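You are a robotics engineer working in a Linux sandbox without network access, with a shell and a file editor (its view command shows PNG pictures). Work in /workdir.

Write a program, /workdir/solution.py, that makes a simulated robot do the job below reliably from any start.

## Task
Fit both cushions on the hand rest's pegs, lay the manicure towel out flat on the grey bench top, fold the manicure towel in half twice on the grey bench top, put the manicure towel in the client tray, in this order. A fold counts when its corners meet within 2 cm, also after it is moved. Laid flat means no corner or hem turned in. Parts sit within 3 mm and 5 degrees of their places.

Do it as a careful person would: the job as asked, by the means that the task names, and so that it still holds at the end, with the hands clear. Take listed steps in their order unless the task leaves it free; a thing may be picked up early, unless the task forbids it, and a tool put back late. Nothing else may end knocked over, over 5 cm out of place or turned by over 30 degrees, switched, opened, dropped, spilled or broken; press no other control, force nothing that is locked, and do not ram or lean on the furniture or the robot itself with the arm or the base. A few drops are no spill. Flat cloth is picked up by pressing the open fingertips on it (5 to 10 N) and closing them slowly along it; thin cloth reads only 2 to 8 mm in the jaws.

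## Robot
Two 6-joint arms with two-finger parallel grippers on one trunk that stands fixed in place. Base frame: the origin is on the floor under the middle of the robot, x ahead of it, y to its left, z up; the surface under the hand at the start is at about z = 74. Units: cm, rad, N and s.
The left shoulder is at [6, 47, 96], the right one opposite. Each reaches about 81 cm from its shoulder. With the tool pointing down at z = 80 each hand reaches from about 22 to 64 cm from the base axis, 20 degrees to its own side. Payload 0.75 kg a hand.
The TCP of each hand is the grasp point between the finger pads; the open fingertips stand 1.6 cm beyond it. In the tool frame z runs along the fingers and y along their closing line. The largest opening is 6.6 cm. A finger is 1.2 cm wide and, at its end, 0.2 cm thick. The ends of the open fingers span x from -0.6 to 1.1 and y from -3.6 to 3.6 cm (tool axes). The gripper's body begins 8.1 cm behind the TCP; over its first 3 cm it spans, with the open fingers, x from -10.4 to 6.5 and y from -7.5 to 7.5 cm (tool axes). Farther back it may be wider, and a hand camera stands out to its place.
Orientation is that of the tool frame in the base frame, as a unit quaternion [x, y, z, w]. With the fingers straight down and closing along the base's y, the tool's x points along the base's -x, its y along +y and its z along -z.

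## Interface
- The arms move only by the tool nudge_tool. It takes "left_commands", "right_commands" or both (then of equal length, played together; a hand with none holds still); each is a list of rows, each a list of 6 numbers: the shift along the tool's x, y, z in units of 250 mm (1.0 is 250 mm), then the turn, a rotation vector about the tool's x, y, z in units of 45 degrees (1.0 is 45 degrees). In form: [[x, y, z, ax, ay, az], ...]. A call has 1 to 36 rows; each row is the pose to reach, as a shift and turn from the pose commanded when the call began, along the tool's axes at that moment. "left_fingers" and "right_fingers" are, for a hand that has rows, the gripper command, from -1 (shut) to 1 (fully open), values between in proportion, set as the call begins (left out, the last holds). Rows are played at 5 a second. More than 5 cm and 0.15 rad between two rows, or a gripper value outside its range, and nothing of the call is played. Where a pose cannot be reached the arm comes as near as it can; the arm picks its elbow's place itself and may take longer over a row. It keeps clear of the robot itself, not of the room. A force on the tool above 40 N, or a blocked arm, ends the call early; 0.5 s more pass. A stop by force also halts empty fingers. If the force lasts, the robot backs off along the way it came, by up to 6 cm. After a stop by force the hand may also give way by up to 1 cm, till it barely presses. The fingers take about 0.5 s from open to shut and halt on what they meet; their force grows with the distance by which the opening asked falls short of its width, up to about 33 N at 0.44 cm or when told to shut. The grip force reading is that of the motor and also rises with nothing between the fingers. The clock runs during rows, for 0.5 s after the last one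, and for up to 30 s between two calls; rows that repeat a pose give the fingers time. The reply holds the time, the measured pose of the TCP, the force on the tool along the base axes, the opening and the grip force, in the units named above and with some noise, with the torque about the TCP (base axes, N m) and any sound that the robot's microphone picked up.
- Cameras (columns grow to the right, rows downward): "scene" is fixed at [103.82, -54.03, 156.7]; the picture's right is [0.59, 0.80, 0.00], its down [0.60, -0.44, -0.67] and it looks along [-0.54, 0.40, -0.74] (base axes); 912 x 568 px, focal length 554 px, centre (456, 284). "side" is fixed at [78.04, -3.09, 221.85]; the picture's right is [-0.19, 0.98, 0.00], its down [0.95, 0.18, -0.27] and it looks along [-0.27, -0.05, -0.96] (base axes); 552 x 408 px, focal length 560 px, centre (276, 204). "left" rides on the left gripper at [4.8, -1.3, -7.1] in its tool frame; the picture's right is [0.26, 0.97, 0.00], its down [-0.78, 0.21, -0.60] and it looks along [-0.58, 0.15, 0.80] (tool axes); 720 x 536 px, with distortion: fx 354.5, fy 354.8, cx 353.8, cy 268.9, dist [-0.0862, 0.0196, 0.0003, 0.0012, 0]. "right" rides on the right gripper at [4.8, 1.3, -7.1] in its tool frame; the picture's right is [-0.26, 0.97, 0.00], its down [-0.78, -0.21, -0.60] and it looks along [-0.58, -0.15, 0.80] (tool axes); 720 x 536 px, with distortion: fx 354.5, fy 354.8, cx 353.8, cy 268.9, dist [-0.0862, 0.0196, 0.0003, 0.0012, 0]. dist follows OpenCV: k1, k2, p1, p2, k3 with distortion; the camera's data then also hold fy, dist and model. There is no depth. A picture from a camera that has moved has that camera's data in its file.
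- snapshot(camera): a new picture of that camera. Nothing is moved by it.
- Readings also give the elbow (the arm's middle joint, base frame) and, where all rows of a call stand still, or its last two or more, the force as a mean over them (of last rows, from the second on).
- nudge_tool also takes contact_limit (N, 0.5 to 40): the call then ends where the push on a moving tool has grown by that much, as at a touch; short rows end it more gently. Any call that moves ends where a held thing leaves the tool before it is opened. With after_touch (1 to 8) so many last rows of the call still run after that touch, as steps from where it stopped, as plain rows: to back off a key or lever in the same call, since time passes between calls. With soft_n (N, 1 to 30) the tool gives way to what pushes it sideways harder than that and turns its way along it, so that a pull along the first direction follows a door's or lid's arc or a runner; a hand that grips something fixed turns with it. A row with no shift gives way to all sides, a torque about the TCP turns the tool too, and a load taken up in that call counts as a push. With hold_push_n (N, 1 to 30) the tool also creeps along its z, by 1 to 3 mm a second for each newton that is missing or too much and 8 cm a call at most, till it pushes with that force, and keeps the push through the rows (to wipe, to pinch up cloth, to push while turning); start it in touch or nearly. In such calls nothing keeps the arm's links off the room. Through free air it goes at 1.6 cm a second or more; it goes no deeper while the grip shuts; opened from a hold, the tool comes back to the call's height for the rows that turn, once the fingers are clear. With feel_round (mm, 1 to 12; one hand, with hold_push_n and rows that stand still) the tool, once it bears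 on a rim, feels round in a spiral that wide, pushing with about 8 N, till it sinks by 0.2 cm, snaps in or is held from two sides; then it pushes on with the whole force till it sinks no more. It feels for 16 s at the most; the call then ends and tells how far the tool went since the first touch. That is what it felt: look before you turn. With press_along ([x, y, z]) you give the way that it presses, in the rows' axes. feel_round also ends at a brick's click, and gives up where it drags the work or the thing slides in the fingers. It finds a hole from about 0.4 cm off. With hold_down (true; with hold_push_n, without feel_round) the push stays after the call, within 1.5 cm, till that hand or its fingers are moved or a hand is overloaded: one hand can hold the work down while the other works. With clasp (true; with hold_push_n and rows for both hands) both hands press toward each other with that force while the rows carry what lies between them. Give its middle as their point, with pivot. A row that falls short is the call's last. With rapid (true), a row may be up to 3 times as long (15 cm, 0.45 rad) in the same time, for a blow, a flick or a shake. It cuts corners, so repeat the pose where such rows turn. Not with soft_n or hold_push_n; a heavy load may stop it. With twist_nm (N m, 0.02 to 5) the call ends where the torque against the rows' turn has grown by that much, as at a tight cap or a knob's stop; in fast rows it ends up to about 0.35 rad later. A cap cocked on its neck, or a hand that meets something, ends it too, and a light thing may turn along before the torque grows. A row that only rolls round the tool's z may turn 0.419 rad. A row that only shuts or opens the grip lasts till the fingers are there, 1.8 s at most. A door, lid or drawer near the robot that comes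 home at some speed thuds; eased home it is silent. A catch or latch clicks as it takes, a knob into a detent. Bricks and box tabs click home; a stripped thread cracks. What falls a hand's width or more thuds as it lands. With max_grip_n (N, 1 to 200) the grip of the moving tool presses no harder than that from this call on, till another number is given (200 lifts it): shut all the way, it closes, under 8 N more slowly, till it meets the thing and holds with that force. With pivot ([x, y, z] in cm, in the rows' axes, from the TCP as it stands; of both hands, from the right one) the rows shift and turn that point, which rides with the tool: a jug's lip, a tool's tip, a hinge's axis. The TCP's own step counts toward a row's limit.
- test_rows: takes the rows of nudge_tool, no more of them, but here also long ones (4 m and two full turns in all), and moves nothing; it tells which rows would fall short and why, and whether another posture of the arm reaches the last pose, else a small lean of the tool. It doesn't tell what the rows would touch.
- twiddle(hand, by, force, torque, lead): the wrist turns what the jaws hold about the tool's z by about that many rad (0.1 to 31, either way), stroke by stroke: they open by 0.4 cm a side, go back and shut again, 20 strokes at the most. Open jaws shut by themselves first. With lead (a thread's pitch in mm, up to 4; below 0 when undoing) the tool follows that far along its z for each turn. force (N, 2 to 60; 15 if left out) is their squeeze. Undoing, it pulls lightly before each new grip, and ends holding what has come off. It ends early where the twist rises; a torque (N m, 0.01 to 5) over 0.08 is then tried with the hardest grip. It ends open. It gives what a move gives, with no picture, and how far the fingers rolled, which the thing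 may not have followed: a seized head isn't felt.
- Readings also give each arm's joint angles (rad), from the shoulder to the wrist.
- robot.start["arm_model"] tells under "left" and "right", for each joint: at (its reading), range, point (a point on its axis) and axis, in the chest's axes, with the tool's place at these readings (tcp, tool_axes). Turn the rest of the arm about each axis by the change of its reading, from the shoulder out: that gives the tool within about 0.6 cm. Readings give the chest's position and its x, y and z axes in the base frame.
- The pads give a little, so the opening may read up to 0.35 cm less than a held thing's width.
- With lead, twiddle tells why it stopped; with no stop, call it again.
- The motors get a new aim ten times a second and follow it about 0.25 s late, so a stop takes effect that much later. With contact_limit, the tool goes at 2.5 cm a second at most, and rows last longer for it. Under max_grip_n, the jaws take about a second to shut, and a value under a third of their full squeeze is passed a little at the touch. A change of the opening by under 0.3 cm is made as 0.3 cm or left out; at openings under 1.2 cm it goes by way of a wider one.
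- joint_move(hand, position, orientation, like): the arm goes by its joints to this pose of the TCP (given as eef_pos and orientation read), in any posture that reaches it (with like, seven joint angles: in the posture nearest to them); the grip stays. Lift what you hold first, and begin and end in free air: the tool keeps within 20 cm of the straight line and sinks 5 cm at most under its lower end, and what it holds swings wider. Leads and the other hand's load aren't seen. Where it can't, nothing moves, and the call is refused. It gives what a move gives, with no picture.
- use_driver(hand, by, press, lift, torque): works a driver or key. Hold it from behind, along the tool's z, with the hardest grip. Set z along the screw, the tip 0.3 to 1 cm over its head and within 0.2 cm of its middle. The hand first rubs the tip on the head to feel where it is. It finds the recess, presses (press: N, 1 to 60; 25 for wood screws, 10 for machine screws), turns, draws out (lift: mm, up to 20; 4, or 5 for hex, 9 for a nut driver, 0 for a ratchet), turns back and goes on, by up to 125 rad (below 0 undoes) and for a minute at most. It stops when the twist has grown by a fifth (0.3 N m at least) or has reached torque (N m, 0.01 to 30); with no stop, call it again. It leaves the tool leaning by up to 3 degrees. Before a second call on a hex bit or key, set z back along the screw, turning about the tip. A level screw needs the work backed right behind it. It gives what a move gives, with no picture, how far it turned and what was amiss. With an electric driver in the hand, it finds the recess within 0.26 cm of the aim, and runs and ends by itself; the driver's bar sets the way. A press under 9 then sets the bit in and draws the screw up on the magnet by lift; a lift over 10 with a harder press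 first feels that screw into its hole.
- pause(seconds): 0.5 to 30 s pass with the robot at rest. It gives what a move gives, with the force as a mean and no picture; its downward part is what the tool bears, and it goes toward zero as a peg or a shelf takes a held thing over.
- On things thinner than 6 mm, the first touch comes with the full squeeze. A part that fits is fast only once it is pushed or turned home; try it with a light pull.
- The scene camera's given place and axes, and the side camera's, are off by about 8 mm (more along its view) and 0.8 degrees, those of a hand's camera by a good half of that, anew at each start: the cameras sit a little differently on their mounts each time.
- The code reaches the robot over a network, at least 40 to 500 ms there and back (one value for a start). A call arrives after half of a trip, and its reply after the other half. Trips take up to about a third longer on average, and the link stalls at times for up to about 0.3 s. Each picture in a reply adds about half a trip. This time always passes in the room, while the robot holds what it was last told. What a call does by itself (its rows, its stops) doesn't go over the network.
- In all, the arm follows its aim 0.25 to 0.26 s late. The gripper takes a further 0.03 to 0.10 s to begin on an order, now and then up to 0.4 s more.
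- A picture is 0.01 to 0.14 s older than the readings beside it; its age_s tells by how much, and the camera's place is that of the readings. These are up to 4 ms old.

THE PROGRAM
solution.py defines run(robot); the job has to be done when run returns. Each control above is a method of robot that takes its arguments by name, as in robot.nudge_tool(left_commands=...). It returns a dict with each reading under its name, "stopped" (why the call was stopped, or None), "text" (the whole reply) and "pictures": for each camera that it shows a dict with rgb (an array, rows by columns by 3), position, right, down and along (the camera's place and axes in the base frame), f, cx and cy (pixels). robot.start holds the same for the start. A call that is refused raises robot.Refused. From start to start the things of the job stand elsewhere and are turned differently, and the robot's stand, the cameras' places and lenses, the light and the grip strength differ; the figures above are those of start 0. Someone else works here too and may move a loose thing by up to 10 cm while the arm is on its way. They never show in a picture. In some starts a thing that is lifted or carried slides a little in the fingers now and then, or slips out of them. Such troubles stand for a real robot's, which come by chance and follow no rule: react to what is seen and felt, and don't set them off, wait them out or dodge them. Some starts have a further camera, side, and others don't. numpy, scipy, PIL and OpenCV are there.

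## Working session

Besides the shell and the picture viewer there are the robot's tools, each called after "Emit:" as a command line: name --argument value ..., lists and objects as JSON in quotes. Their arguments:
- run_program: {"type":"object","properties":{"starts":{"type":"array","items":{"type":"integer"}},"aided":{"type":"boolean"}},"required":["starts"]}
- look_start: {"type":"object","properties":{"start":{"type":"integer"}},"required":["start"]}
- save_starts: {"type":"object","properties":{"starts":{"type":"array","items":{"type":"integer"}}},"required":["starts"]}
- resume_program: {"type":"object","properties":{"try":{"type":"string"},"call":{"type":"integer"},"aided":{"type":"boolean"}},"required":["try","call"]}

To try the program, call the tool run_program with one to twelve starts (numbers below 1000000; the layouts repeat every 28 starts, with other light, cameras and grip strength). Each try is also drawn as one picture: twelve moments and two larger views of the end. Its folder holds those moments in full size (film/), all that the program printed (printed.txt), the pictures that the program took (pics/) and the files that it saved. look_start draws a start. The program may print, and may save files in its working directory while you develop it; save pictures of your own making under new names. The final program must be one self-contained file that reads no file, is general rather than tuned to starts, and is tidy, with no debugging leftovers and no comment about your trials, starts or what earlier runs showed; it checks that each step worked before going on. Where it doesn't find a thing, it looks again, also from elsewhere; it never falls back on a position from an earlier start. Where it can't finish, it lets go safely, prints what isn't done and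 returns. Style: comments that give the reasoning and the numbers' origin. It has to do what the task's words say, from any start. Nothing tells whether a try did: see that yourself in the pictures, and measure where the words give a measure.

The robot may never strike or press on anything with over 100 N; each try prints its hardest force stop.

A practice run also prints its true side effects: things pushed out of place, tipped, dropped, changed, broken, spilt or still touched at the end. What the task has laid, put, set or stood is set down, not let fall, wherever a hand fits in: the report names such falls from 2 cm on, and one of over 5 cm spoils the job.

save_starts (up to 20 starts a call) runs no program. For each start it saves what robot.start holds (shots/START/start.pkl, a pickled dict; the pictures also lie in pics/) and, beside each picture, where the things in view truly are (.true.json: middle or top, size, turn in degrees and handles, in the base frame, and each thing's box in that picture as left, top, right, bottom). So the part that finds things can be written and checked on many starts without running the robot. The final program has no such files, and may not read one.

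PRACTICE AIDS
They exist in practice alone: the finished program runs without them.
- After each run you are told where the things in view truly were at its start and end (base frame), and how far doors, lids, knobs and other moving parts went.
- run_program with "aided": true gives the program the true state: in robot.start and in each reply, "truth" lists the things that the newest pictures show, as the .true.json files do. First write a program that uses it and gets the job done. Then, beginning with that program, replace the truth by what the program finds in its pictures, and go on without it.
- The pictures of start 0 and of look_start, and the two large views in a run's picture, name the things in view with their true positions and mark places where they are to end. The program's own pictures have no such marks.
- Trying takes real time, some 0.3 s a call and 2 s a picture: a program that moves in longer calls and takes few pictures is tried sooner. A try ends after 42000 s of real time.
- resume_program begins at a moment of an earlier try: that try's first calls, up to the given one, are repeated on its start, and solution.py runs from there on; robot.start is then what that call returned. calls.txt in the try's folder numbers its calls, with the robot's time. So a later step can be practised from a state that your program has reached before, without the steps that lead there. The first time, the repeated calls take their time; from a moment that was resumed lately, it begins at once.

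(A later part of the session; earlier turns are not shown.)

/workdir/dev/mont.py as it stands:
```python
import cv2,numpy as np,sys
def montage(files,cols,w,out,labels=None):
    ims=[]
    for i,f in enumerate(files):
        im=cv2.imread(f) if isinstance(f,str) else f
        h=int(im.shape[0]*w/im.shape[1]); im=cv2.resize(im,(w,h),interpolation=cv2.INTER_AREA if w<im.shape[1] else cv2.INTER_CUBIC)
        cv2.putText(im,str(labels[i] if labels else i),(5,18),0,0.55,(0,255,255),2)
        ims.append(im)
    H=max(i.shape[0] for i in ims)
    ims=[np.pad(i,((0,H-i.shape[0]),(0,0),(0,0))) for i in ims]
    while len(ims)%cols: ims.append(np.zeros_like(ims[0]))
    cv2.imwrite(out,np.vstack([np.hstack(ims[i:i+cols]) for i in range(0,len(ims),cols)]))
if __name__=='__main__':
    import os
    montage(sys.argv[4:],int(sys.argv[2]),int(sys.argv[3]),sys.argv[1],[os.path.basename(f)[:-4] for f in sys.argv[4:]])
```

```bash
cd /workdir; ls; ls src dev; wc -l src/*.py dev/*.py; cat b.sh r.sh m.sh
```

```text
__pycache__
b.sh
dev
last.sh
m.sh
mont.py
pics
r.sh
runs
shots
show_truth.py
solution.py
src
start0
v
dev:
_blob.py
a1.py
a2.py
a3.py
a4.py
a5.py
a6.py
a7.py
a8.py
b1.py
b2.py
b3.py
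col.py
e1.py
e2.py
e3.py
e4.py
err1.pkl
err1.py
err2.py
fing.py
fing2.py
fitrest0.py
h.py
kin.py
ld.py
lib0.py
mont.py
ov.py
sq.py
t1.py
t10.py
t2.py
t3.py
t4.py
t5.py
t6.py
t7.py
t7a.py
t8.py
t9.py
t_spot.py
vis0.py
vis1.py
x.py

src:
10_head.py
20_geometry.py
30_arm.py
40_vision.py
50_rig.py
60_survey.py
70_cushions.py
75_room.py
80_towel.py
    32 src/10_head.py
   148 src/20_geometry.py
    79 src/30_arm.py
   176 src/40_vision.py
   235 src/50_rig.py
   157 src/60_survey.py
   256 src/70_cushions.py
   118 src/75_room.py
    73 src/80_towel.py
     1 dev/_blob.py
    16 dev/a1.py
    15 dev/a2.py
    24 dev/a3.py
    18 dev/a4.py
    15 dev/a5.py
     8 dev/a6.py
    25 dev/a7.py
    10 dev/a8.py
     9 dev/b1.py
    20 dev/b2.py
    15 dev/b3.py
    32 dev/col.py
    22 dev/e1.py
    23 dev/e2.py
    25 dev/e3.py
    17 dev/e4.py
    38 dev/err1.py
    38 dev/err2.py
    13 dev/fing.py
    37 dev/fing2.py
    25 dev/fitrest0.py
    56 dev/h.py
    23 dev/kin.py
    36 dev/ld.py
    64 dev/lib0.py
    15 dev/mont.py
    34 dev/ov.py
    17 dev/sq.py
     6 dev/t1.py
    23 dev/t10.py
    39 dev/t2.py
    20 dev/t3.py
     8 dev/t4.py
    12 dev/t5.py
    25 dev/t6.py
     2 dev/t7.py
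    32 dev/t7a.py
     9 dev/t8.py
    13 dev/t9.py
    11 dev/t_spot.py
    25 dev/vis0.py
    60 dev/vis1.py
    62 dev/x.py
  2312 total
#!/bin/bash
cd /workdir; cat src/[1-9]*.py "$@" > solution.py; python3 -m py_compile solution.py
#!/bin/bash
# r.sh RUN CHECKPOINT devfile : build a resume program
cd /workdir; echo "BLOB='$(base64 -w0 runs/$1/cp_$2.pkl)'" > dev/_blob.py; ./b.sh dev/h.py dev/_blob.py "${@:3}"
python3 -c "
import pickle; print('call',pickle.load(open('runs/$1/cp_$2.pkl','rb'))['n'])"
#!/bin/bash
# m.sh RUN cols width [first] [last] : montage of a run's pictures
cd /workdir; F=$(ls runs/$1/pics/*.png | grep -v '/000_' | sort -V | sed -n "${4:-1},${5:-40}p"); python3 mont.py v/a.png $2 $3 $F
```

```bash
cd /workdir; cat src/10_head.py src/20_geometry.py src/30_arm.py src/40_vision.py
```

```text
"""Fit two cushions on a hand rest, spread a towel, fold it twice and put it in the tray.

Units are cm, rad and N unless a name says degrees; all places are in the base frame.
"""
from collections import namedtuple
from itertools import chain

import cv2
import numpy as np
from scipy.ndimage import gaussian_filter1d, map_coordinates
from scipy.spatial.transform import Rotation

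HANDS = ("left", "right")
BENCH_Z = 74.0          # given height of the work surface
MAX_OPENING = 6.6       # given
TIP = np.array([0.35, 0.0, 1.6])    # the middle between the fingertips, in the tool frame

# Sizes of the things, measured in close pictures of them.
REST_HALF = (9.0, 3.2)  # half length and half width over the legs
PLATE_TOP = 5.0         # the plate's height over the bench
PEG_HEIGHT = 1.2
SEAT_OFFSET = 4.5       # from the rest's middle to the middle of each pair of pegs
CUSHION = (8.6, 5.2, 3.6)
TOWEL_LONG, TOWEL_SHORT = 36.0, 26.0
TRAY_HALF = (11.0, 14.0)
TRAY_RIM, TRAY_FLOOR = 2.2, 0.4


class Failed(Exception):
    """A step did not work; the text says what was seen."""


# ---------------------------------------------------------------- geometry

UP = np.array([0.0, 0.0, 1.0])


class Pose(namedtuple("Pose", "p R")):
    """A place and a rotation matrix."""

    def __matmul__(self, other):
        return Pose(self.p + self.R @ other.p, self.R @ other.R)

    def inverse(self):
        return Pose(-self.R.T @ self.p, self.R.T)

    def apply(self, points):
        return np.asarray(points, float) @ self.R.T + self.p

    def shifted(self, by):
        return Pose(self.p + by, self.R)

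    def towards(self, other, share):
        turn = rotvec(self.R.T @ other.R)
        return Pose(self.p + share * (other.p - self.p), self.R @ rotation(share * turn))


def rotation(vector):
    return cv2.Rodrigues(np.asarray(vector, float))[0]


def rotvec(matrix):
    return Rotation.from_matrix(matrix).as_rotvec()


def about_y(angle):
    c, s = np.cos(angle), np.sin(angle)
    return np.array([[c, 0, s], [0, 1, 0], [-s, 0, c]])


def about_z(angle):
    c, s = np.cos(angle), np.sin(angle)
    return np.array([[c, -s, 0], [s, c, 0], [0, 0, 1]])


def small_pose(six):
    """The pose given by a shift and a rotation vector."""
    return Pose(np.asarray(six[:3], float), rotation(six[3:]))


def flat_pose(place, z=BENCH_Z):
    """The pose of a thing that stands at (x, y, yaw)."""
    return Pose(np.array([place[0], place[1], z]), about_z(place[2]))


def tool_axes(heading, lean=0.0):
    """Fingers down, then leaning by `lean` toward `heading`, the way the hand camera looks.

    The closing line stays level, so both fingertips meet a level surface together.
    """
    return about_z(heading) @ about_y(np.pi - lean)


def tip_pose(point, axes):
    """The TCP pose that puts the middle between the fingertips at a point."""
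    return Pose(np.asarray(point, float) - axes @ TIP, axes)


def at_height(xy, height):
    return np.array([xy[0], xy[1], BENCH_Z + height])


def norm(vector):
    return np.linalg.norm(vector, axis=-1)


def unit(vector):
    return vector / np.maximum(norm(vector), 1e-9)[..., None]


def direction(angle):
    return np.array([np.cos(angle), np.sin(angle)])


def angle_of(vector):
    return np.arctan2(vector[1], vector[0])


def wrap(angle, period=2 * np.pi):
    return (angle + period / 2) % period - period / 2


def grid(*axes):
    return np.stack(np.meshgrid(*axes, indexing="ij"), -1).reshape(-1, len(axes)).astype(float)


def box_distance(points, half):
    """Signed distance of points from a box round the origin."""
    beyond = np.abs(points) - half
    return norm(np.maximum(beyond, 0)) + np.minimum(beyond.max(-1), 0)


def hull_distance(corners, points):
    """Signed distance of 2-D points from the convex hull of some corners."""
    hull = corners[cv2.convexHull(corners.astype(np.float32), returnPoints=False)[:, 0]]
    edges = np.roll(hull, -1, 0) - hull
    normals = unit(np.c_[edges[:, 1], -edges[:, 0]])
    return (points @ normals.T - (hull * normals).sum(1)).max(1)


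def robust_fit(groups, values, priors, scales, rounds=6):
    """Gauss-Newton fit with Cauchy weights; changes the blocks named in `priors`.

    groups: (names, function) pairs, the function giving residuals for `values`.
    priors: name -> (mean, spread).  scales: the residual sizes still trusted, coarse to fine.
    """
    span, size = {}, 0
    for name in priors:
        span[name] = slice(size, size + len(values[name]))
        size += len(values[name])
    mean = np.concatenate([np.broadcast_to(priors[n][0], len(values[n])) for n in priors])
    spread = np.concatenate([np.broadcast_to(priors[n][1], len(values[n])) for n in priors])
    for scale in scales:
        for _ in range(rounds):
            now = np.concatenate([values[n] for n in priors])
            normal, slope = np.diag(spread ** -2.0), (now - mean) / spread ** 2
            for names, function in groups:
                misfit = function(values, scale)
                columns, jacobian = [], []
                for name in (n for n in names if n in span):
                    for k in range(len(values[name])):
                        nudged = values[name].copy()
                        nudged[k] += 1e-5
                        change = (function({**values, name: nudged}, scale) - misfit) / 1e-5
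                        jacobian.append(np.where(np.abs(change) < 1e4, change, 0))
                        columns.append(span[name].start + k)
                if not columns or not len(misfit):
                    continue
                # Points of one outline share their errors: it counts as 20 points at most.
                weight = min(1, 20 / len(misfit)) / (scale ** 2 + misfit ** 2)
                jacobian = np.array(jacobian)
                normal[np.ix_(columns, columns)] += (jacobian * weight) @ jacobian.T
                slope[columns] += (jacobian * weight) @ misfit
            step = -np.linalg.solve(normal, slope)
            for name in priors:
                values[name] = values[name] + step[span[name]]
            if step @ normal @ step < 0.01:
                break


# ---------------------------------------------------------------- the arms

# How far each joint (waist to wrist roll) stays behind its command, a little under the dead
# band that the joint readings show, so that making up for it does not overshoot.
FRICTION = np.array([0.0025, 0.016, 0.004, 0.002, 0.003, 0.002])
ROW_SHIFT, ROW_TURN = 3.2, 0.10     # the limits of 5 cm and 0.15 rad, less room for FRICTION
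MAX_ROWS = 36


class Arm:
    """Closed-form kinematics of one arm, and the state of its command."""

    def __init__(self, name, start):
        self.name = name
        model = start["arm_model"][name]
        points = np.array(model["point"])
        self.shoulder = points[1] + start["chest position"]
        upper = points[3] - points[1]
        self.upper, self.fore = norm(upper), norm(points[5] - points[3])
        self.hand = norm(model["tcp"] - points[5])
        self.bend = np.arctan2(norm(upper[:2]), upper[2]) - model["at"][1]
        self.limits = np.delete(np.array(model["range"]), 2, axis=0)
        self.update(start)
        self.mount = self.read.inverse() @ camera_pose(start["pictures"][name])
        self.aim = self.joints(self.read)   # the joint readings last asked for
        self.lag = np.zeros(6)              # what the command adds to them against friction
        self.pressing = False               # True while something keeps the tool from its aim

    def update(self, reply):
        self.read = Pose(np.array(reply[self.name + "_eef_pos"]),
                         Rotation.from_quat(reply[self.name + "_orientation"]).as_matrix())
        self.opening = reply[self.name + "_opening"]
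        self.force = np.array(reply[self.name + "_wrist_force"])

    def links(self, q):
        """Elbow, wrist and tool pose at joint angles q."""
        plane = about_z(q[0])
        elbow = self.shoulder + self.upper * plane @ about_y(q[1] + self.bend)[:, 2]
        forearm = plane @ about_y(q[1] + q[2])
        wrist = elbow + self.fore * forearm[:, 2]
        axes = forearm @ about_z(q[3]) @ about_y(q[4]) @ about_z(q[5])
        return elbow, wrist, Pose(wrist + self.hand * axes[:, 2], axes)

    def pose_at(self, q):
        return self.links(q)[2]

    def joints(self, pose):
        """Joint angles for a pose, elbow up; the arm is stretched toward one out of reach."""
        to_wrist = pose.p - self.hand * pose.R[:, 2] - self.shoulder
        span = min(norm(to_wrist), self.upper + self.fore - 1e-6)
        slope = np.arctan2(norm(to_wrist[:2]), to_wrist[2])
        spread = (self.upper ** 2 - self.fore ** 2) / span
        upper = slope - np.arccos(np.clip((span + spread) / (2 * self.upper), -1, 1))
        fore = slope + np.arccos(np.clip((span - spread) / (2 * self.fore), -1, 1))
        waist, shoulder = angle_of(to_wrist), upper - self.bend
        wrist = (about_z(waist) @ about_y(fore)).T @ pose.R
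        return np.array([waist, shoulder, fore - shoulder, angle_of(wrist[:2, 2]),
                         np.arccos(np.clip(wrist[2, 2], -1, 1)),
                         np.arctan2(wrist[2, 1], -wrist[2, 0])])

    def joint_errors(self, q, errors):
        """True minus read joint angles: six offsets, and sag of shoulder and elbow."""
        reach = np.sin(q[1] + self.bend) * self.upper + np.sin(q[1] + q[2]) * self.fore
        return errors[:6] + np.array([0, errors[6], errors[7], 0, 0, 0]) * (reach - 50) / 50

    def true_pose(self, read, errors):
        q = self.joints(read)
        return self.pose_at(q + self.joint_errors(q, errors))

    def ease(self, pose):
        """How comfortably the arm holds a pose: below 0 it cannot, from 1 on with room to spare."""
        q = self.joints(pose)
        stretch = self.upper + self.fore - norm(pose.p - self.hand * pose.R[:, 2] - self.shoulder)
        room = np.minimum(q - self.limits[:, 0], self.limits[:, 1] - q).min()
        # Near a straight wrist (q[4] = 0) the forearm would have to spin, so that is kept off.
        return min((stretch - 1.0) / 3.0, (room - 0.15) / 0.2, (q[4] - 0.2) / 0.3,
                   (1.9 - abs(q[3])) / 0.6)


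# ---------------------------------------------------------------- pictures

# A colour's excess over grey as a weighted sum of red, green and blue.  It is linear, so
# its half-way point across a blurred edge is the edge itself.
TINTS = {"cushion": (-0.6, 1.0, -0.4), "brass": (0.5, 0.5, -1.0), "towel": (0.4, -1.0, 0.6)}
DARK = 58       # fingers and deep shadows stay under this brightness; the bench is over 100
WORK_AREA = grid(np.arange(36, 70), np.arange(-60, 40), [BENCH_Z])  # mostly bare bench


def camera_pose(picture):
    axes = np.array([picture["right"], picture["down"], picture["along"]]).T
    return Pose(np.array(picture["position"], float), Rotation.from_matrix(axes).as_matrix())


class View:
    """One picture with its lens, its pose and its colours balanced on the grey bench."""

    def __init__(self, camera, picture, grey=None):
        self.camera = camera
        self.given = self.pose = camera_pose(picture)
        self.focal = np.array([picture["f"], picture.get("fy", picture["f"])])
        self.centre = np.array([picture["cx"], picture["cy"]])
        self.dist = np.array(picture.get("dist", np.zeros(5)), float)
        rgb = np.asarray(picture["rgb"], np.float32)
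        self.size = np.array(rgb.shape[1::-1])
        self.grey = self.bench_colour(rgb) if grey is None else grey
        self.rgb = rgb / self.grey
        smooth = cv2.GaussianBlur(self.rgb, (0, 0), 1.0)
        self.brightness = smooth.mean(-1)
        # Log ratios to green do not change with shade; the 6 calms the noise in the dark.
        logs = np.log(smooth + 6)
        self.red, self.blue = logs[..., 0] - logs[..., 1], logs[..., 2] - logs[..., 1]

    def bench_colour(self, rgb):
        pixels, seen = self.pixels(WORK_AREA)
        u, v = pixels[seen].round().astype(int).T
        colours = cv2.GaussianBlur(rgb, (0, 0), 1.5)[v, u]
        colours = colours[colours.mean(1) > DARK]
        if len(colours) < 100:
            return np.ones(3, np.float32)
        return np.median(colours / colours.mean(1, keepdims=True), 0)

    def distort(self, ideal):
        k1, k2, p1, p2, k3 = self.dist
        x, y = ideal[..., 0], ideal[..., 1]
        r2 = np.minimum(x * x + y * y, 4)
        gain = 1 + r2 * (k1 + r2 * (k2 + r2 * k3))
        return np.stack([x * gain + 2 * p1 * x * y + p2 * (r2 + 2 * x * x),
                         y * gain + p1 * (r2 + 2 * y * y) + 2 * p2 * x * y], -1)

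    def ideal(self, pixels):
        """Pixels as x/z and y/z of their rays, free of distortion."""
        seen = (np.asarray(pixels, float) - self.centre) / self.focal
        ideal = seen.copy()
        for _ in range(8):
            ideal += seen - self.distort(ideal)
        return ideal

    def pixels(self, points):
        """Where points show, and whether that is inside the picture."""
        local = self.pose.inverse().apply(points)
        pixels = self.distort(local[..., :2] / np.maximum(local[..., 2:], 1e-3))
        pixels = pixels * self.focal + self.centre
        return pixels, (local[..., 2] > 0) & ((pixels >= 1) & (pixels < self.size - 2)).all(-1)

    def rays(self, pixels):
        ideal = self.ideal(pixels)
        return np.concatenate([ideal, np.ones_like(ideal[..., :1])], -1) @ self.pose.R.T

    def on_plane(self, pixels, height):
        """x and y of what pixels show, if it lies at a height over the bench."""
        rays = self.rays(pixels)
        drop = (BENCH_Z + height - self.pose.p[2]) / np.minimum(rays[..., 2:], -1e-3)
        return (self.pose.p + rays * drop)[..., :2]

    def mask(self, kind):
        """Pixels of one material; the bounds lie about half way from grey to its colour.

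        As (red, blue) the towel is near (0.2, 0.33), a cushion (-0.29, -0.18), brass
        (0.25, -0.72) and the wooden floor (0.16, -0.26).
        """
        if kind == "towel":
            found = (self.red + self.blue > 0.22) & (self.blue > 0.1)
        elif kind == "cushion":
            found = (self.red < -0.08) & (self.blue < -0.03) & (self.red + self.blue < -0.16)
            found &= self.red < 0.6 * self.blue
        else:
            found = self.blue + 0.6 * self.red < -0.27
        return cv2.morphologyEx(found.astype(np.uint8), cv2.MORPH_OPEN, np.ones((3, 3), np.uint8))

    def contours(self, kind):
        found = cv2.findContours(self.mask(kind), cv2.RETR_EXTERNAL, cv2.CHAIN_APPROX_NONE)[0]
        return [c[:, 0].astype(float) for c in found if len(c) >= 30]

    def outline(self, kind, contour):
        """A contour moved onto the colour edge, and which of its points are true edges.

        Points next to a finger, a deep shadow or the picture's border are not.
        """
        tint = cv2.GaussianBlur(self.rgb @ np.float32(TINTS[kind]), (0, 0), 0.7)
        points, outward = snap_to_edge(contour, tint)
        true = sample(self.brightness, points + 5 * outward) > DARK
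        return points, true & ((contour > 4) & (contour < self.size - 5)).all(1)

    def edge_points(self, kind, contours, hiding=None):
        """Up to about 200 true edge points of some contours, in ideal coordinates.

        Points next to a material that may be hiding this one are left out.
        """
        outlines = [self.outline(kind, contour) for contour in contours]
        points = np.concatenate([np.zeros((0, 2))] + [p[true] for p, true in outlines])
        if hiding:
            points = points[sample(cv2.dilate(self.mask(hiding), np.ones((17, 17))), points) == 0]
        return self.ideal(points[::1 + len(points) // 200])


def sample(image, pixels):
    return map_coordinates(image, [pixels[..., 1], pixels[..., 0]], order=1, mode="nearest")


def snap_to_edge(contour, image):
    """Contour points moved to where the image falls off outward, and that outward direction."""
    points = gaussian_filter1d(contour, 1.5, axis=0, mode="wrap")
    along = unit(np.roll(points, -2, 0) - np.roll(points, 2, 0))
    outward = np.c_[-along[:, 1], along[:, 0]]
    steps = np.arange(-5, 5.1, 0.5)
    middles = (steps[1:] + steps[:-1]) / 2
    profile = sample(image, points[:, None] + steps[:, None] * outward[:, None])
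    fall = np.maximum(-np.diff(profile), 0) * np.exp(-(middles / 4) ** 2)
    fall = np.maximum(fall - 0.4 * fall.max(1, keepdims=True), 0)
    offset = (fall * middles).sum(1) / (fall.sum(1) + 1e-9)
    return points + offset[:, None] * outward, outward


def fingertip_shape():
    """The last 3.6 cm of both open fingers in the tool frame, as fitted to their outline."""
    return [np.r_[grid([-0.14, 0.86], side * (MAX_OPENING / 2 + np.array([0, 0.18])), [1.6]),
                  grid([-1.37, 1.58], side * (MAX_OPENING / 2 + np.array([0.33, 1.72])), [-2.0])]
            for side in (-1, 1)]


def rest_shape():
    """Plate and legs as boxes; the legs stand 3 mm lower than the plate, on 1 mm of felt."""
    length, width = REST_HALF
    legs = [grid([end * (length - 0.55), end * length], [-width, width], [0.1, PLATE_TOP - 0.3])
            for end in (-1, 1)]
    return [grid([-length, length], [-2.66, 2.66], [PLATE_TOP - 0.45, PLATE_TOP])] + legs


def cushion_shape():
    """A box with rounded corners and a domed top, as fitted to its outline."""
    half, height, corner, top, foot = np.array([4.27, 2.56]), 3.86, 0.92, 1.44, 0.26
    quarter = np.linspace(0, np.pi / 2, 5)
    rings = [(top * (1 - np.cos(a)), height - top * (1 - np.sin(a))) for a in quarter]
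    rings += [(0, foot), (foot, 0)]
    points = [np.r_[sign * (half - corner + (corner - inset) * direction(a)), z]
              for inset, z in rings for a in quarter for sign in grid([-1, 1], [-1, 1])]
    return [np.array(points)]


FINGERTIP_SHAPE, REST_SHAPE, CUSHION_SHAPE = fingertip_shape(), rest_shape(), cushion_shape()


def outline_misfit(shape, in_camera, points, scale):
    """Distances, in hand-camera pixels, of edge points from the outline of convex parts."""
    distances = []
    for part in shape:
        local = in_camera.apply(part)
        distances.append(hull_distance(local[:, :2] / np.maximum(local[:, 2:], 0.5), points))
    distances = 355 * np.array(distances)
    if scale > 2:
        return distances.min(0)
    # Close to the fit any part's edge will do: a leg's face can mirror the bench and vanish.
    return distances[np.abs(distances).argmin(0), np.arange(len(points))]
```

```bash
cd /workdir; cat src/50_rig.py src/75_room.py src/80_towel.py
```

```text
# ---------------------------------------------------------------- moving and looking

# Spreads of what the readings get wrong.  The tool lies 2 to 6 degrees off, mostly through
# the wrist's joints; the cameras' figures are the given ones.
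JOINT_PRIOR = (np.radians([0, 0, 0, 0, 0, 0, 0.7, 0]),
               np.radians([1.2, 0.8, 1.0, 2.5, 2.0, 1.7, 0.6, 0.6]))
HAND_CAMERA_PRIOR = (0, np.array([0.25, 0.25, 0.45, 0.005, 0.005, 0.005]))
FIXED_CAMERA_PRIOR = (0, np.array([0.5, 0.5, 0.9, 0.009, 0.009, 0.009]))
PLACE_PRIOR = np.array([5.0, 5.0, 0.5])
SCALES = (25, 9, 4, 2, 1)   # pixels of misfit still trusted, from coarse to fine


class Rig:
    """The robot in true poses: readings and cameras corrected by what the pictures show."""

    def __init__(self, robot):
        self.robot = robot
        self.arms = {hand: Arm(hand, robot.start) for hand in HANDS}
        self.fixed_cameras = [c for c in robot.start["pictures"] if c not in HANDS]
        self.priors, self.sightings, self.greys = {}, [], {}
        for hand in HANDS:
            self.priors[hand + " joints"] = JOINT_PRIOR
            self.priors[hand] = HAND_CAMERA_PRIOR
        self.priors.update({camera: FIXED_CAMERA_PRIOR for camera in self.fixed_cameras})
        self.values = {name: mean + 0 * spread for name, (mean, spread) in self.priors.items()}
        self.first_views = [self.view(*item) for item in robot.start["pictures"].items()]

    # -- cameras

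    def camera_at(self, view):
        """The names of the values that a view's true pose depends on, and that function."""
        name, given = view.camera, view.given
        if name not in HANDS:
            return [name], lambda values: given @ small_pose(values[name])
        arm = self.arms[name]
        q = arm.joints(given @ arm.mount.inverse())

        def pose(values):
            tool = arm.pose_at(q + arm.joint_errors(q, values[name + " joints"]))
            return tool @ arm.mount @ small_pose(values[name])
        return [name, name + " joints"], pose

    def place_view(self, view):
        view.pose = self.camera_at(view)[1](self.values)
        return view

    def view(self, camera, picture):
        view = View(camera, picture, self.greys.get(camera))
        self.greys[camera] = view.grey
        return self.place_view(view)

    def look(self, camera):
        return self.view(camera, self.robot.snapshot(camera=camera)["pictures"][camera])

    def add_thing(self, name, place):
        self.values[name] = np.array(place, float)
        self.priors[name] = (self.values[name].copy(), PLACE_PRIOR)

    def sighting(self, view, name, shape, points):
        """The fit's term for edge points of a thing that stands on the bench."""
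        names, camera = self.camera_at(view)
        whole, outermost = [np.concatenate(shape)], points[hull_distance(points, points) > -0.005]

        def misfit(values, scale):
            in_camera = camera(values).inverse() @ flat_pose(values[name])
            if scale > 8:   # far from the fit, a part's inner edge would mislead it
                return outline_misfit(whole, in_camera, outermost, scale)
            return outline_misfit(shape, in_camera, points, scale)
        return names + [name], misfit

    def refit(self, scales=SCALES):
        robust_fit(self.sightings, self.values, self.priors, scales)

    # -- poses

    def pose(self, hand):
        arm = self.arms[hand]
        return arm.true_pose(arm.read, self.values[hand + " joints"])

    def tips(self, hand):
        return self.pose(hand).apply(TIP)

    def aim(self, hand):
        """Where a hand's next move begins: where it is, or where it presses toward."""
        arm = self.arms[hand]
        read = arm.pose_at(arm.aim) if arm.pressing else arm.read
        return arm.true_pose(read, self.values[hand + " joints"])

    def gaze(self, hand, target, heading, lean, distance):
        """The tool pose whose camera sees a point in the gap between the open fingers."""
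        axes, mount = tool_axes(heading, lean), self.arms[hand].mount
        return Pose(target - axes @ (mount.p + distance * mount.R[:, 2]), axes)

    # -- moves

    def play(self, paths, grips=None, pressing=False, **options):
        """Follow equally long lists of true poses; False if a force stopped it."""
        length = len(next(iter(paths.values())))
        for first in range(0, length, MAX_ROWS):
            call = {hand + "_commands": self.rows(hand, path[first:first + MAX_ROWS])
                    for hand, path in paths.items()}
            reply = self.send(call, grips if first == 0 else None, options)
            if reply["stopped"]:
                return False
            for hand in paths:
                self.arms[hand].pressing = pressing
        return True

    def rows(self, hand, path):
        """Rows for true poses, each joint led by its friction in the way that it turns."""
        arm, errors = self.arms[hand], self.values[hand + " joints"]
        if not arm.pressing:
            arm.aim = arm.joints(arm.read)
        to_rows = arm.pose_at(arm.aim + arm.lag).inverse()
        rows = []
        for pose in path:
            q = arm.joints(pose)
            q = q - arm.joint_errors(q, errors)
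            arm.lag = np.clip(arm.lag + 8 * (q - arm.aim), -FRICTION, FRICTION)
            arm.aim = q
            step = to_rows @ arm.pose_at(q + arm.lag)
            rows.append(np.r_[step.p / 25, rotvec(step.R) / (np.pi / 4)].tolist())
        return rows

    def send(self, call, grips, options):
        for hand, opening in (grips or {}).items():
            call[hand + "_fingers"] = float(np.clip(2 * opening / MAX_OPENING - 1, -1, 1))
        try:
            reply = self.robot.nudge_tool(**call, **options)
        except self.robot.Refused as refusal:
            raise Failed(f"a move was refused: {refusal}") from refusal
        for arm in self.arms.values():
            arm.update(reply)
            if reply["stopped"] and arm.name + "_commands" in call:
                # A stop sets the command to where the tool is.
                arm.pressing, arm.lag = False, np.zeros(6)
        return reply

    def hold(self, hands, rows, grips=None, **options):
        """Keep the command as it is for some rows, to let fingers or cloth come to rest."""
        return self.send({hand + "_commands": [[0.0] * 6] * rows for hand in hands}, grips, options)

    def grip(self, hand, opening, **options):
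        self.hold([hand], 2, {hand: opening}, **options)

    def paths(self, routes, speed):
        """Rows along each hand's list of poses, in step, starting and ending gently."""
        routes = {hand: [self.aim(hand)] + list(route) for hand, route in routes.items()}
        legs = np.max([[max(norm(b.p - a.p) / min(speed, ROW_SHIFT),
                            norm(rotvec(a.R.T @ b.R)) / ROW_TURN, 1e-3)
                        for a, b in zip(route, route[1:])] for route in routes.values()], axis=0)
        ends = np.r_[0, np.cumsum(legs)]
        count = int(np.ceil(ends[-1])) + 2 * (ends[-1] > 2)
        pace = np.minimum(np.minimum(np.arange(1, count + 1), np.arange(count, 0, -1)) / 3, 1)
        marks = np.interp(ends[-1] * np.cumsum(pace) / pace.sum(), ends, np.arange(len(ends)))
        index = np.minimum(marks.astype(int), len(legs) - 1)
        return {hand: [route[i].towards(route[i + 1], mark - i) for i, mark in zip(index, marks)]
                for hand, route in routes.items()}

    def follow(self, routes, speed=ROW_SHIFT, **options):
        """Straight lines through lists of poses, at `speed` cm a row."""
        if not self.play(self.paths(routes, speed), **options):
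            raise Failed("a move was stopped by a force")

    def move(self, hand, *poses, **options):
        self.follow({hand: poses}, **options)

    def travel(self, goals, **options):
        """Through free air, turning the way that the joints' ranges allow."""
        routes = {}
        for hand, goal in goals.items():
            arm, start = self.arms[hand], self.aim(hand)
            q0, q1 = arm.joints(start), arm.joints(goal)
            routes[hand] = []
            for share in np.linspace(0, 1, 7)[1:]:
                by_joints = arm.pose_at(q0 + share * (q1 - q0))
                straight = Pose(start.p + share * (goal.p - start.p), by_joints.R)
                routes[hand].append(straight if arm.ease(straight) > 0 else by_joints)
        self.follow(routes, **options)

    def settle(self, hand, pose, within=0.1):
        """Go to a pose in free air and take out what friction leaves of the way.

        The height may be three times as far off: the shoulder has the most friction.
        """
        for _ in range(6):
            if norm((self.pose(hand).p - pose.p) / [1, 1, 3]) < within:
                return
            self.move(hand, pose, speed=1.5)

    def rise(self, hands, height, **options):
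        """Straight up until the fingertips are at least this high over the bench."""
        lifts = {hand: BENCH_Z + height - self.aim(hand).apply(TIP)[2] for hand in hands}
        routes = {hand: [self.aim(hand).shifted(lift * UP)]
                  for hand, lift in lifts.items() if lift > 0.3}
        if routes:
            self.follow(routes, **options)

    def park(self, hands=HANDS):
        """Out of the way on the hand's own side, open, above everything on the bench."""
        self.rise(hands, 14)
        self.travel({hand: tip_pose([30, 36 * side(hand), BENCH_Z + 24], tool_axes(0))
                     for hand in hands}, grips={hand: MAX_OPENING for hand in hands})


def side(hand):
    return 1 if hand == "left" else -1


def other(hand):
    return "right" if hand == "left" else "left"


def bearing(rig, hand, point):
    """The heading from a hand's shoulder to a point."""
    return angle_of(np.asarray(point)[:2] - rig.arms[hand].shoulder[:2])


def hand_points(opening):
    """Points on the fingers and on the underside of the gripper's body (given), tool frame."""
    points = [grid(np.linspace(-10.4, 6.5, 8), np.linspace(-7.5, 7.5, 7), [-8.1])]
    for z in np.linspace(1.6, -6.5, 7):
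        back = 1.6 - z      # the taper of the fingertips, carried on
        outer = opening / 2 + 0.18 + 0.43 * back
        points.append(grid([-0.14 - 0.34 * back, 0.86 + 0.2 * back], [-outer, outer], [z]))
    return np.concatenate(points)


def clearance(pose, opening, obstacles):
    """The least distance from a hand to boxes, each given by its place, half sizes and height."""
    points = pose.apply(hand_points(opening))
    return min([10.0] + [box_distance(flat_pose(place).inverse().apply(points), [*half, height]).min()
                         for place, half, height in obstacles])


# ---------------------------------------------------------------- the tray and the free space

def rectangle(half, count):
    """Points along the four sides of a rectangle, short of its corners, and their outward normals."""
    normals = np.array([[1.0, 0], [0, 1], [-1, 0], [0, -1]])[:, None]
    along = np.linspace(-0.8, 0.8, count)[:, None] * normals[..., ::-1]
    return (normals + along) * half, normals + 0 * along


def placed(place, points):
    """Points of a thing's own plan, put where it stands."""
    return points @ about_z(place[2])[:2, :2].T + place[:2]


def unplaced(place, points):
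    return (points - place[:2]) @ about_z(place[2])[:2, :2]


def light_at(view, points, height):
    """The log brightness at places over the bench; nan where they are hidden or out of view."""
    heights = np.full(points.shape[:-1] + (1,), BENCH_Z + height)
    pixels, seen = view.pixels(np.concatenate([points, heights], -1))
    light = sample(view.brightness, pixels)
    return np.where(seen & (light > DARK), np.log(light + 1), np.nan)


def spot_tray(view):
    """The place where a rectangle of the tray's size is brighter inside on all sides, or None."""
    low, high = SEARCH_AREA[0] - 20, SEARCH_AREA[1] + 20
    xs, ys = np.arange(low[0], high[0], 0.5), np.arange(low[1], high[1], 0.5)
    light = light_at(view, grid(xs, ys).reshape(len(xs), len(ys), 2), TRAY_RIM / 2)
    middles = grid(*[np.arange(a, b) for a, b in zip(*SEARCH_AREA)])
    rim, outward = rectangle(TRAY_HALF, 7)
    best = (0.3, None)  # the tray's inside is some 40 % brighter than the bench
    for yaw in np.radians(np.arange(0, 180, 6)):
        cells = [2 * (middles[:, None, None] + placed([0, 0, yaw], rim + by * outward) - low) + 0.5
                 for by in (-2.2, 1.5)]
        inside, outside = (light[tuple(np.moveaxis(c.astype(int), -1, 0))] for c in cells)
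        sides = np.nan_to_num(np.clip(inside - outside, -0.4, 0.4)).mean(-1)
        scores = sides.mean(-1) + sides.min(-1)
        if scores.max() > best[0]:
            best = (scores.max(), np.r_[middles[scores.argmax()], yaw])
    return best[1]


def measure_tray(view, place):
    """The tray's place by its rim, seen from over it; None if the rim is not near `place`."""
    rim, outward = (a.reshape(-1, 2) for a in rectangle(TRAY_HALF, 25))
    values = {"tray": np.array(place)}
    for reach in (3.0, 1.2, 0.8):
        steps = np.arange(-reach, reach, 0.1)
        points = placed(values["tray"], rim[:, None] + steps[:, None] * outward[:, None])
        light = light_at(view, points, TRAY_RIM)
        fall = np.nan_to_num(light[:, :-4] - light[:, 4:])
        edge = points[np.arange(len(rim)), fall.argmax(1) + 2][fall.max(1) > 0.15]
        if len(edge) < 35:
            return None

        def misfit(values, scale):
            return box_distance(unplaced(values["tray"], edge), TRAY_HALF)
        robust_fit([(["tray"], misfit)], values, {"tray": (place, PLACE_PRIOR)}, (reach / 2, 0.2))
    log("tray", values["tray"], len(edge), np.percentile(np.abs(misfit(values, 1)), [50, 75]))  # DEBUG
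    return values["tray"] if np.median(np.abs(misfit(values, 1))) < 0.4 else None


def find_tray(rig):
    """Spot the tray, then measure it with the right hand's camera."""
    for view in views_from_anywhere(rig):
        place = spot_tray(view)
        if place is None:
            continue
        middle = at_height(place, 0)
        rig.rise(["right"], 14)
        poses = (rig.gaze("right", middle + np.r_[ahead * direction(heading), 0], heading, lean, 40)
                 for ahead, lean in ((8, -0.25), (8, -0.1), (4, 0.05), (0, 0.2))
                 for heading in [bearing(rig, "right", middle)])
        pose = max(poses, key=lambda pose: min(rig.arms["right"].ease(pose), 0.5) - (pose.p[0] < 22))
        rig.travel({"right": pose}, grips={"right": MAX_OPENING})
        close = rig.look("right")
        for guess in (spot_tray(close), place):
            measured = None if guess is None else measure_tray(close, guess)
            if measured is not None:
                return measured
    raise Failed("the tray is not to be seen")


def find_bench_edge(rig):
    """x of the bench's near edge: where the floor, or the robot, gives way to plain grey."""
    xs, ys = np.arange(8, 50, 0.25), np.arange(-30, 31, 2)
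    for view in views_from_anywhere(rig):
        pixels, seen = view.pixels(grid(xs, ys, [BENCH_Z]))
        red, blue, light = (sample(a, pixels) for a in (view.red, view.blue, view.brightness))
        grey = seen & (np.abs(red) < 0.06) & (np.abs(blue) < 0.09) & (light > DARK)
        grey &= light > 0.65 * np.median(light[grey]) if grey.any() else False
        grey, seen = (a.reshape(len(xs), len(ys)) for a in (grey, seen))
        step = np.where(grey, 1, -1.0 * seen).mean(1)
        rise = np.correlate(step, np.repeat([-1, 1], 12) / 24, "valid")
        if rise.max() > 0.35:
            return xs[rise.argmax() + 12]
    raise Failed("the bench's edge is not to be seen")


def slide_tray(rig, tray, by):
    """Take the tray by the middle of its left wall and slide it to the right."""
    rim, outward = (a[:, 1] for a in rectangle(TRAY_HALF, 3))
    wall = np.argmax(placed([0, 0, tray[2]], outward)[:, 1])
    across = angle_of(placed([0, 0, tray[2]], outward[wall]))
    point = at_height(placed(tray, rim[wall] - 0.3 * outward[wall]), TRAY_FLOOR + 0.7)
    pose = level_pose(rig, "right", point, across - np.pi / 2, 0.0)
    rig.travel({"right": pose.shifted(5 * UP)}, grips={"right": 4.5})
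    rig.settle("right", pose.shifted(2 * UP), 0.25)
    rig.move("right", pose, speed=1.0)
    rig.grip("right", 0, max_grip_n=15)
    rig.move("right", pose.shifted([0, -by, 0]), speed=0.8)
    rig.grip("right", 4.5)
    rig.rise(["right"], 14)


# ---------------------------------------------------------------- handling cloth

PRESS = 8.0         # N on the open fingertips; the task gives 5 to 10
CLOTH_IN_JAWS = 0.08    # shut on nothing the jaws read about 0, on one layer 0.16


def reach_pose(rig, hand, point, heading=None, lean=0.0):
    """Fingertips at a point, as near to the wanted turn as the arm holds with ease.

    Where the arm needs more reach, the tool leans away from its shoulder.
    """
    arm, outward = rig.arms[hand], bearing(rig, hand, point)
    wanted = tool_axes(outward if heading is None else heading, lean)
    poses = [tip_pose(point, about_z(outward) @ about_y(-tilt) @ about_z(-outward) @ wanted)
             for tilt in np.radians(np.arange(0, 90, 3))]
    return next((pose for pose in poses if arm.ease(pose) > 0.6), max(poses, key=arm.ease))


def level_pose(rig, hand, point, heading, lean=0.1, opening=4.0, obstacles=(), period=np.pi):
    """Fingertips at a point with the closing line level, turned as near as may be to a heading."""
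    arm, outward = rig.arms[hand], bearing(rig, hand, point)
    best = (-np.inf, None)
    for turn in np.radians(np.arange(-110, 111, 5)):
        off = abs(wrap(outward + turn - heading, period))
        for tilt in np.radians(np.arange(-20, 56, 5)):
            score = -1.2 * off - abs(tilt - lean) - 0.1 * abs(turn)
            if score < best[0]:
                continue
            pose = tip_pose(point, tool_axes(outward + turn, tilt))
            ease = min(arm.ease(pose), arm.ease(pose.shifted(4 * UP)))
            score -= 2 * max(0.7 - ease, 0) + 9 * (ease < 0)
            if score > best[0]:
                score -= 1.5 * max(1.0 - clearance(pose, opening, obstacles), 0)
                best = max(best, (score, pose), key=lambda option: option[0])
    if arm.ease(best[1]) < 0:
        raise Failed("the towel is out of reach")
    return best[1]


def pinch(rig, hand, pose, opening):
    """Press the open fingertips on the cloth where a pose puts them, and shut them slowly."""
    rig.settle(hand, pose.shifted(1.5 * UP), 0.25)
    rig.move(hand, pose.shifted(0.1 * UP), speed=0.6)
    press = {"hold_push_n": PRESS, "press_along": (pose.R.T @ -UP).tolist()}
    rig.hold([hand], 6, **press)
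    log("  pressed", rig.tips(hand) - pose.apply(TIP), rig.arms[hand].force)  # DEBUG
    rig.hold([hand], 8, {hand: 0}, max_grip_n=33, **press)
    log("  shut", rig.tips(hand) - pose.apply(TIP), rig.arms[hand].force, rig.arms[hand].opening)  # DEBUG
    # The push leaves the command under the bench, so this lift mostly takes that back.
    rig.move(hand, rig.pose(hand).shifted(3 * UP), speed=1.0)
    log("  up", rig.tips(hand) - pose.apply(TIP), rig.arms[hand].opening)  # DEBUG


def towel_edge(view, height=0.2):
    """True edge points of the towel in a view, as places on the bench."""
    outlines = [view.outline("towel", contour) for contour, _, area in blobs(view, "towel", height)
                if area > 2]
    return view.on_plane(np.concatenate([np.zeros((0, 2))] + [p[true] for p, true in outlines]), height)


def find_tip(points, near, outward, within):
    """The outline's farthest point in a direction near a place, and the way that it points."""
    points = points[norm(points - near) < within]
    if len(points) < 20:
        raise Failed("the towel's tip is not where it should be")
    tip = points[np.argmax(points @ direction(outward))]
    flanks = points[np.abs(norm(points - tip) - 3.5) < 1.0] - tip
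    if len(flanks) < 2:
        return tip, outward
    turns = wrap(np.arctan2(-flanks[:, 1], -flanks[:, 0]) - outward)
    return tip, outward + (turns.min() + turns.max()) / 2
```

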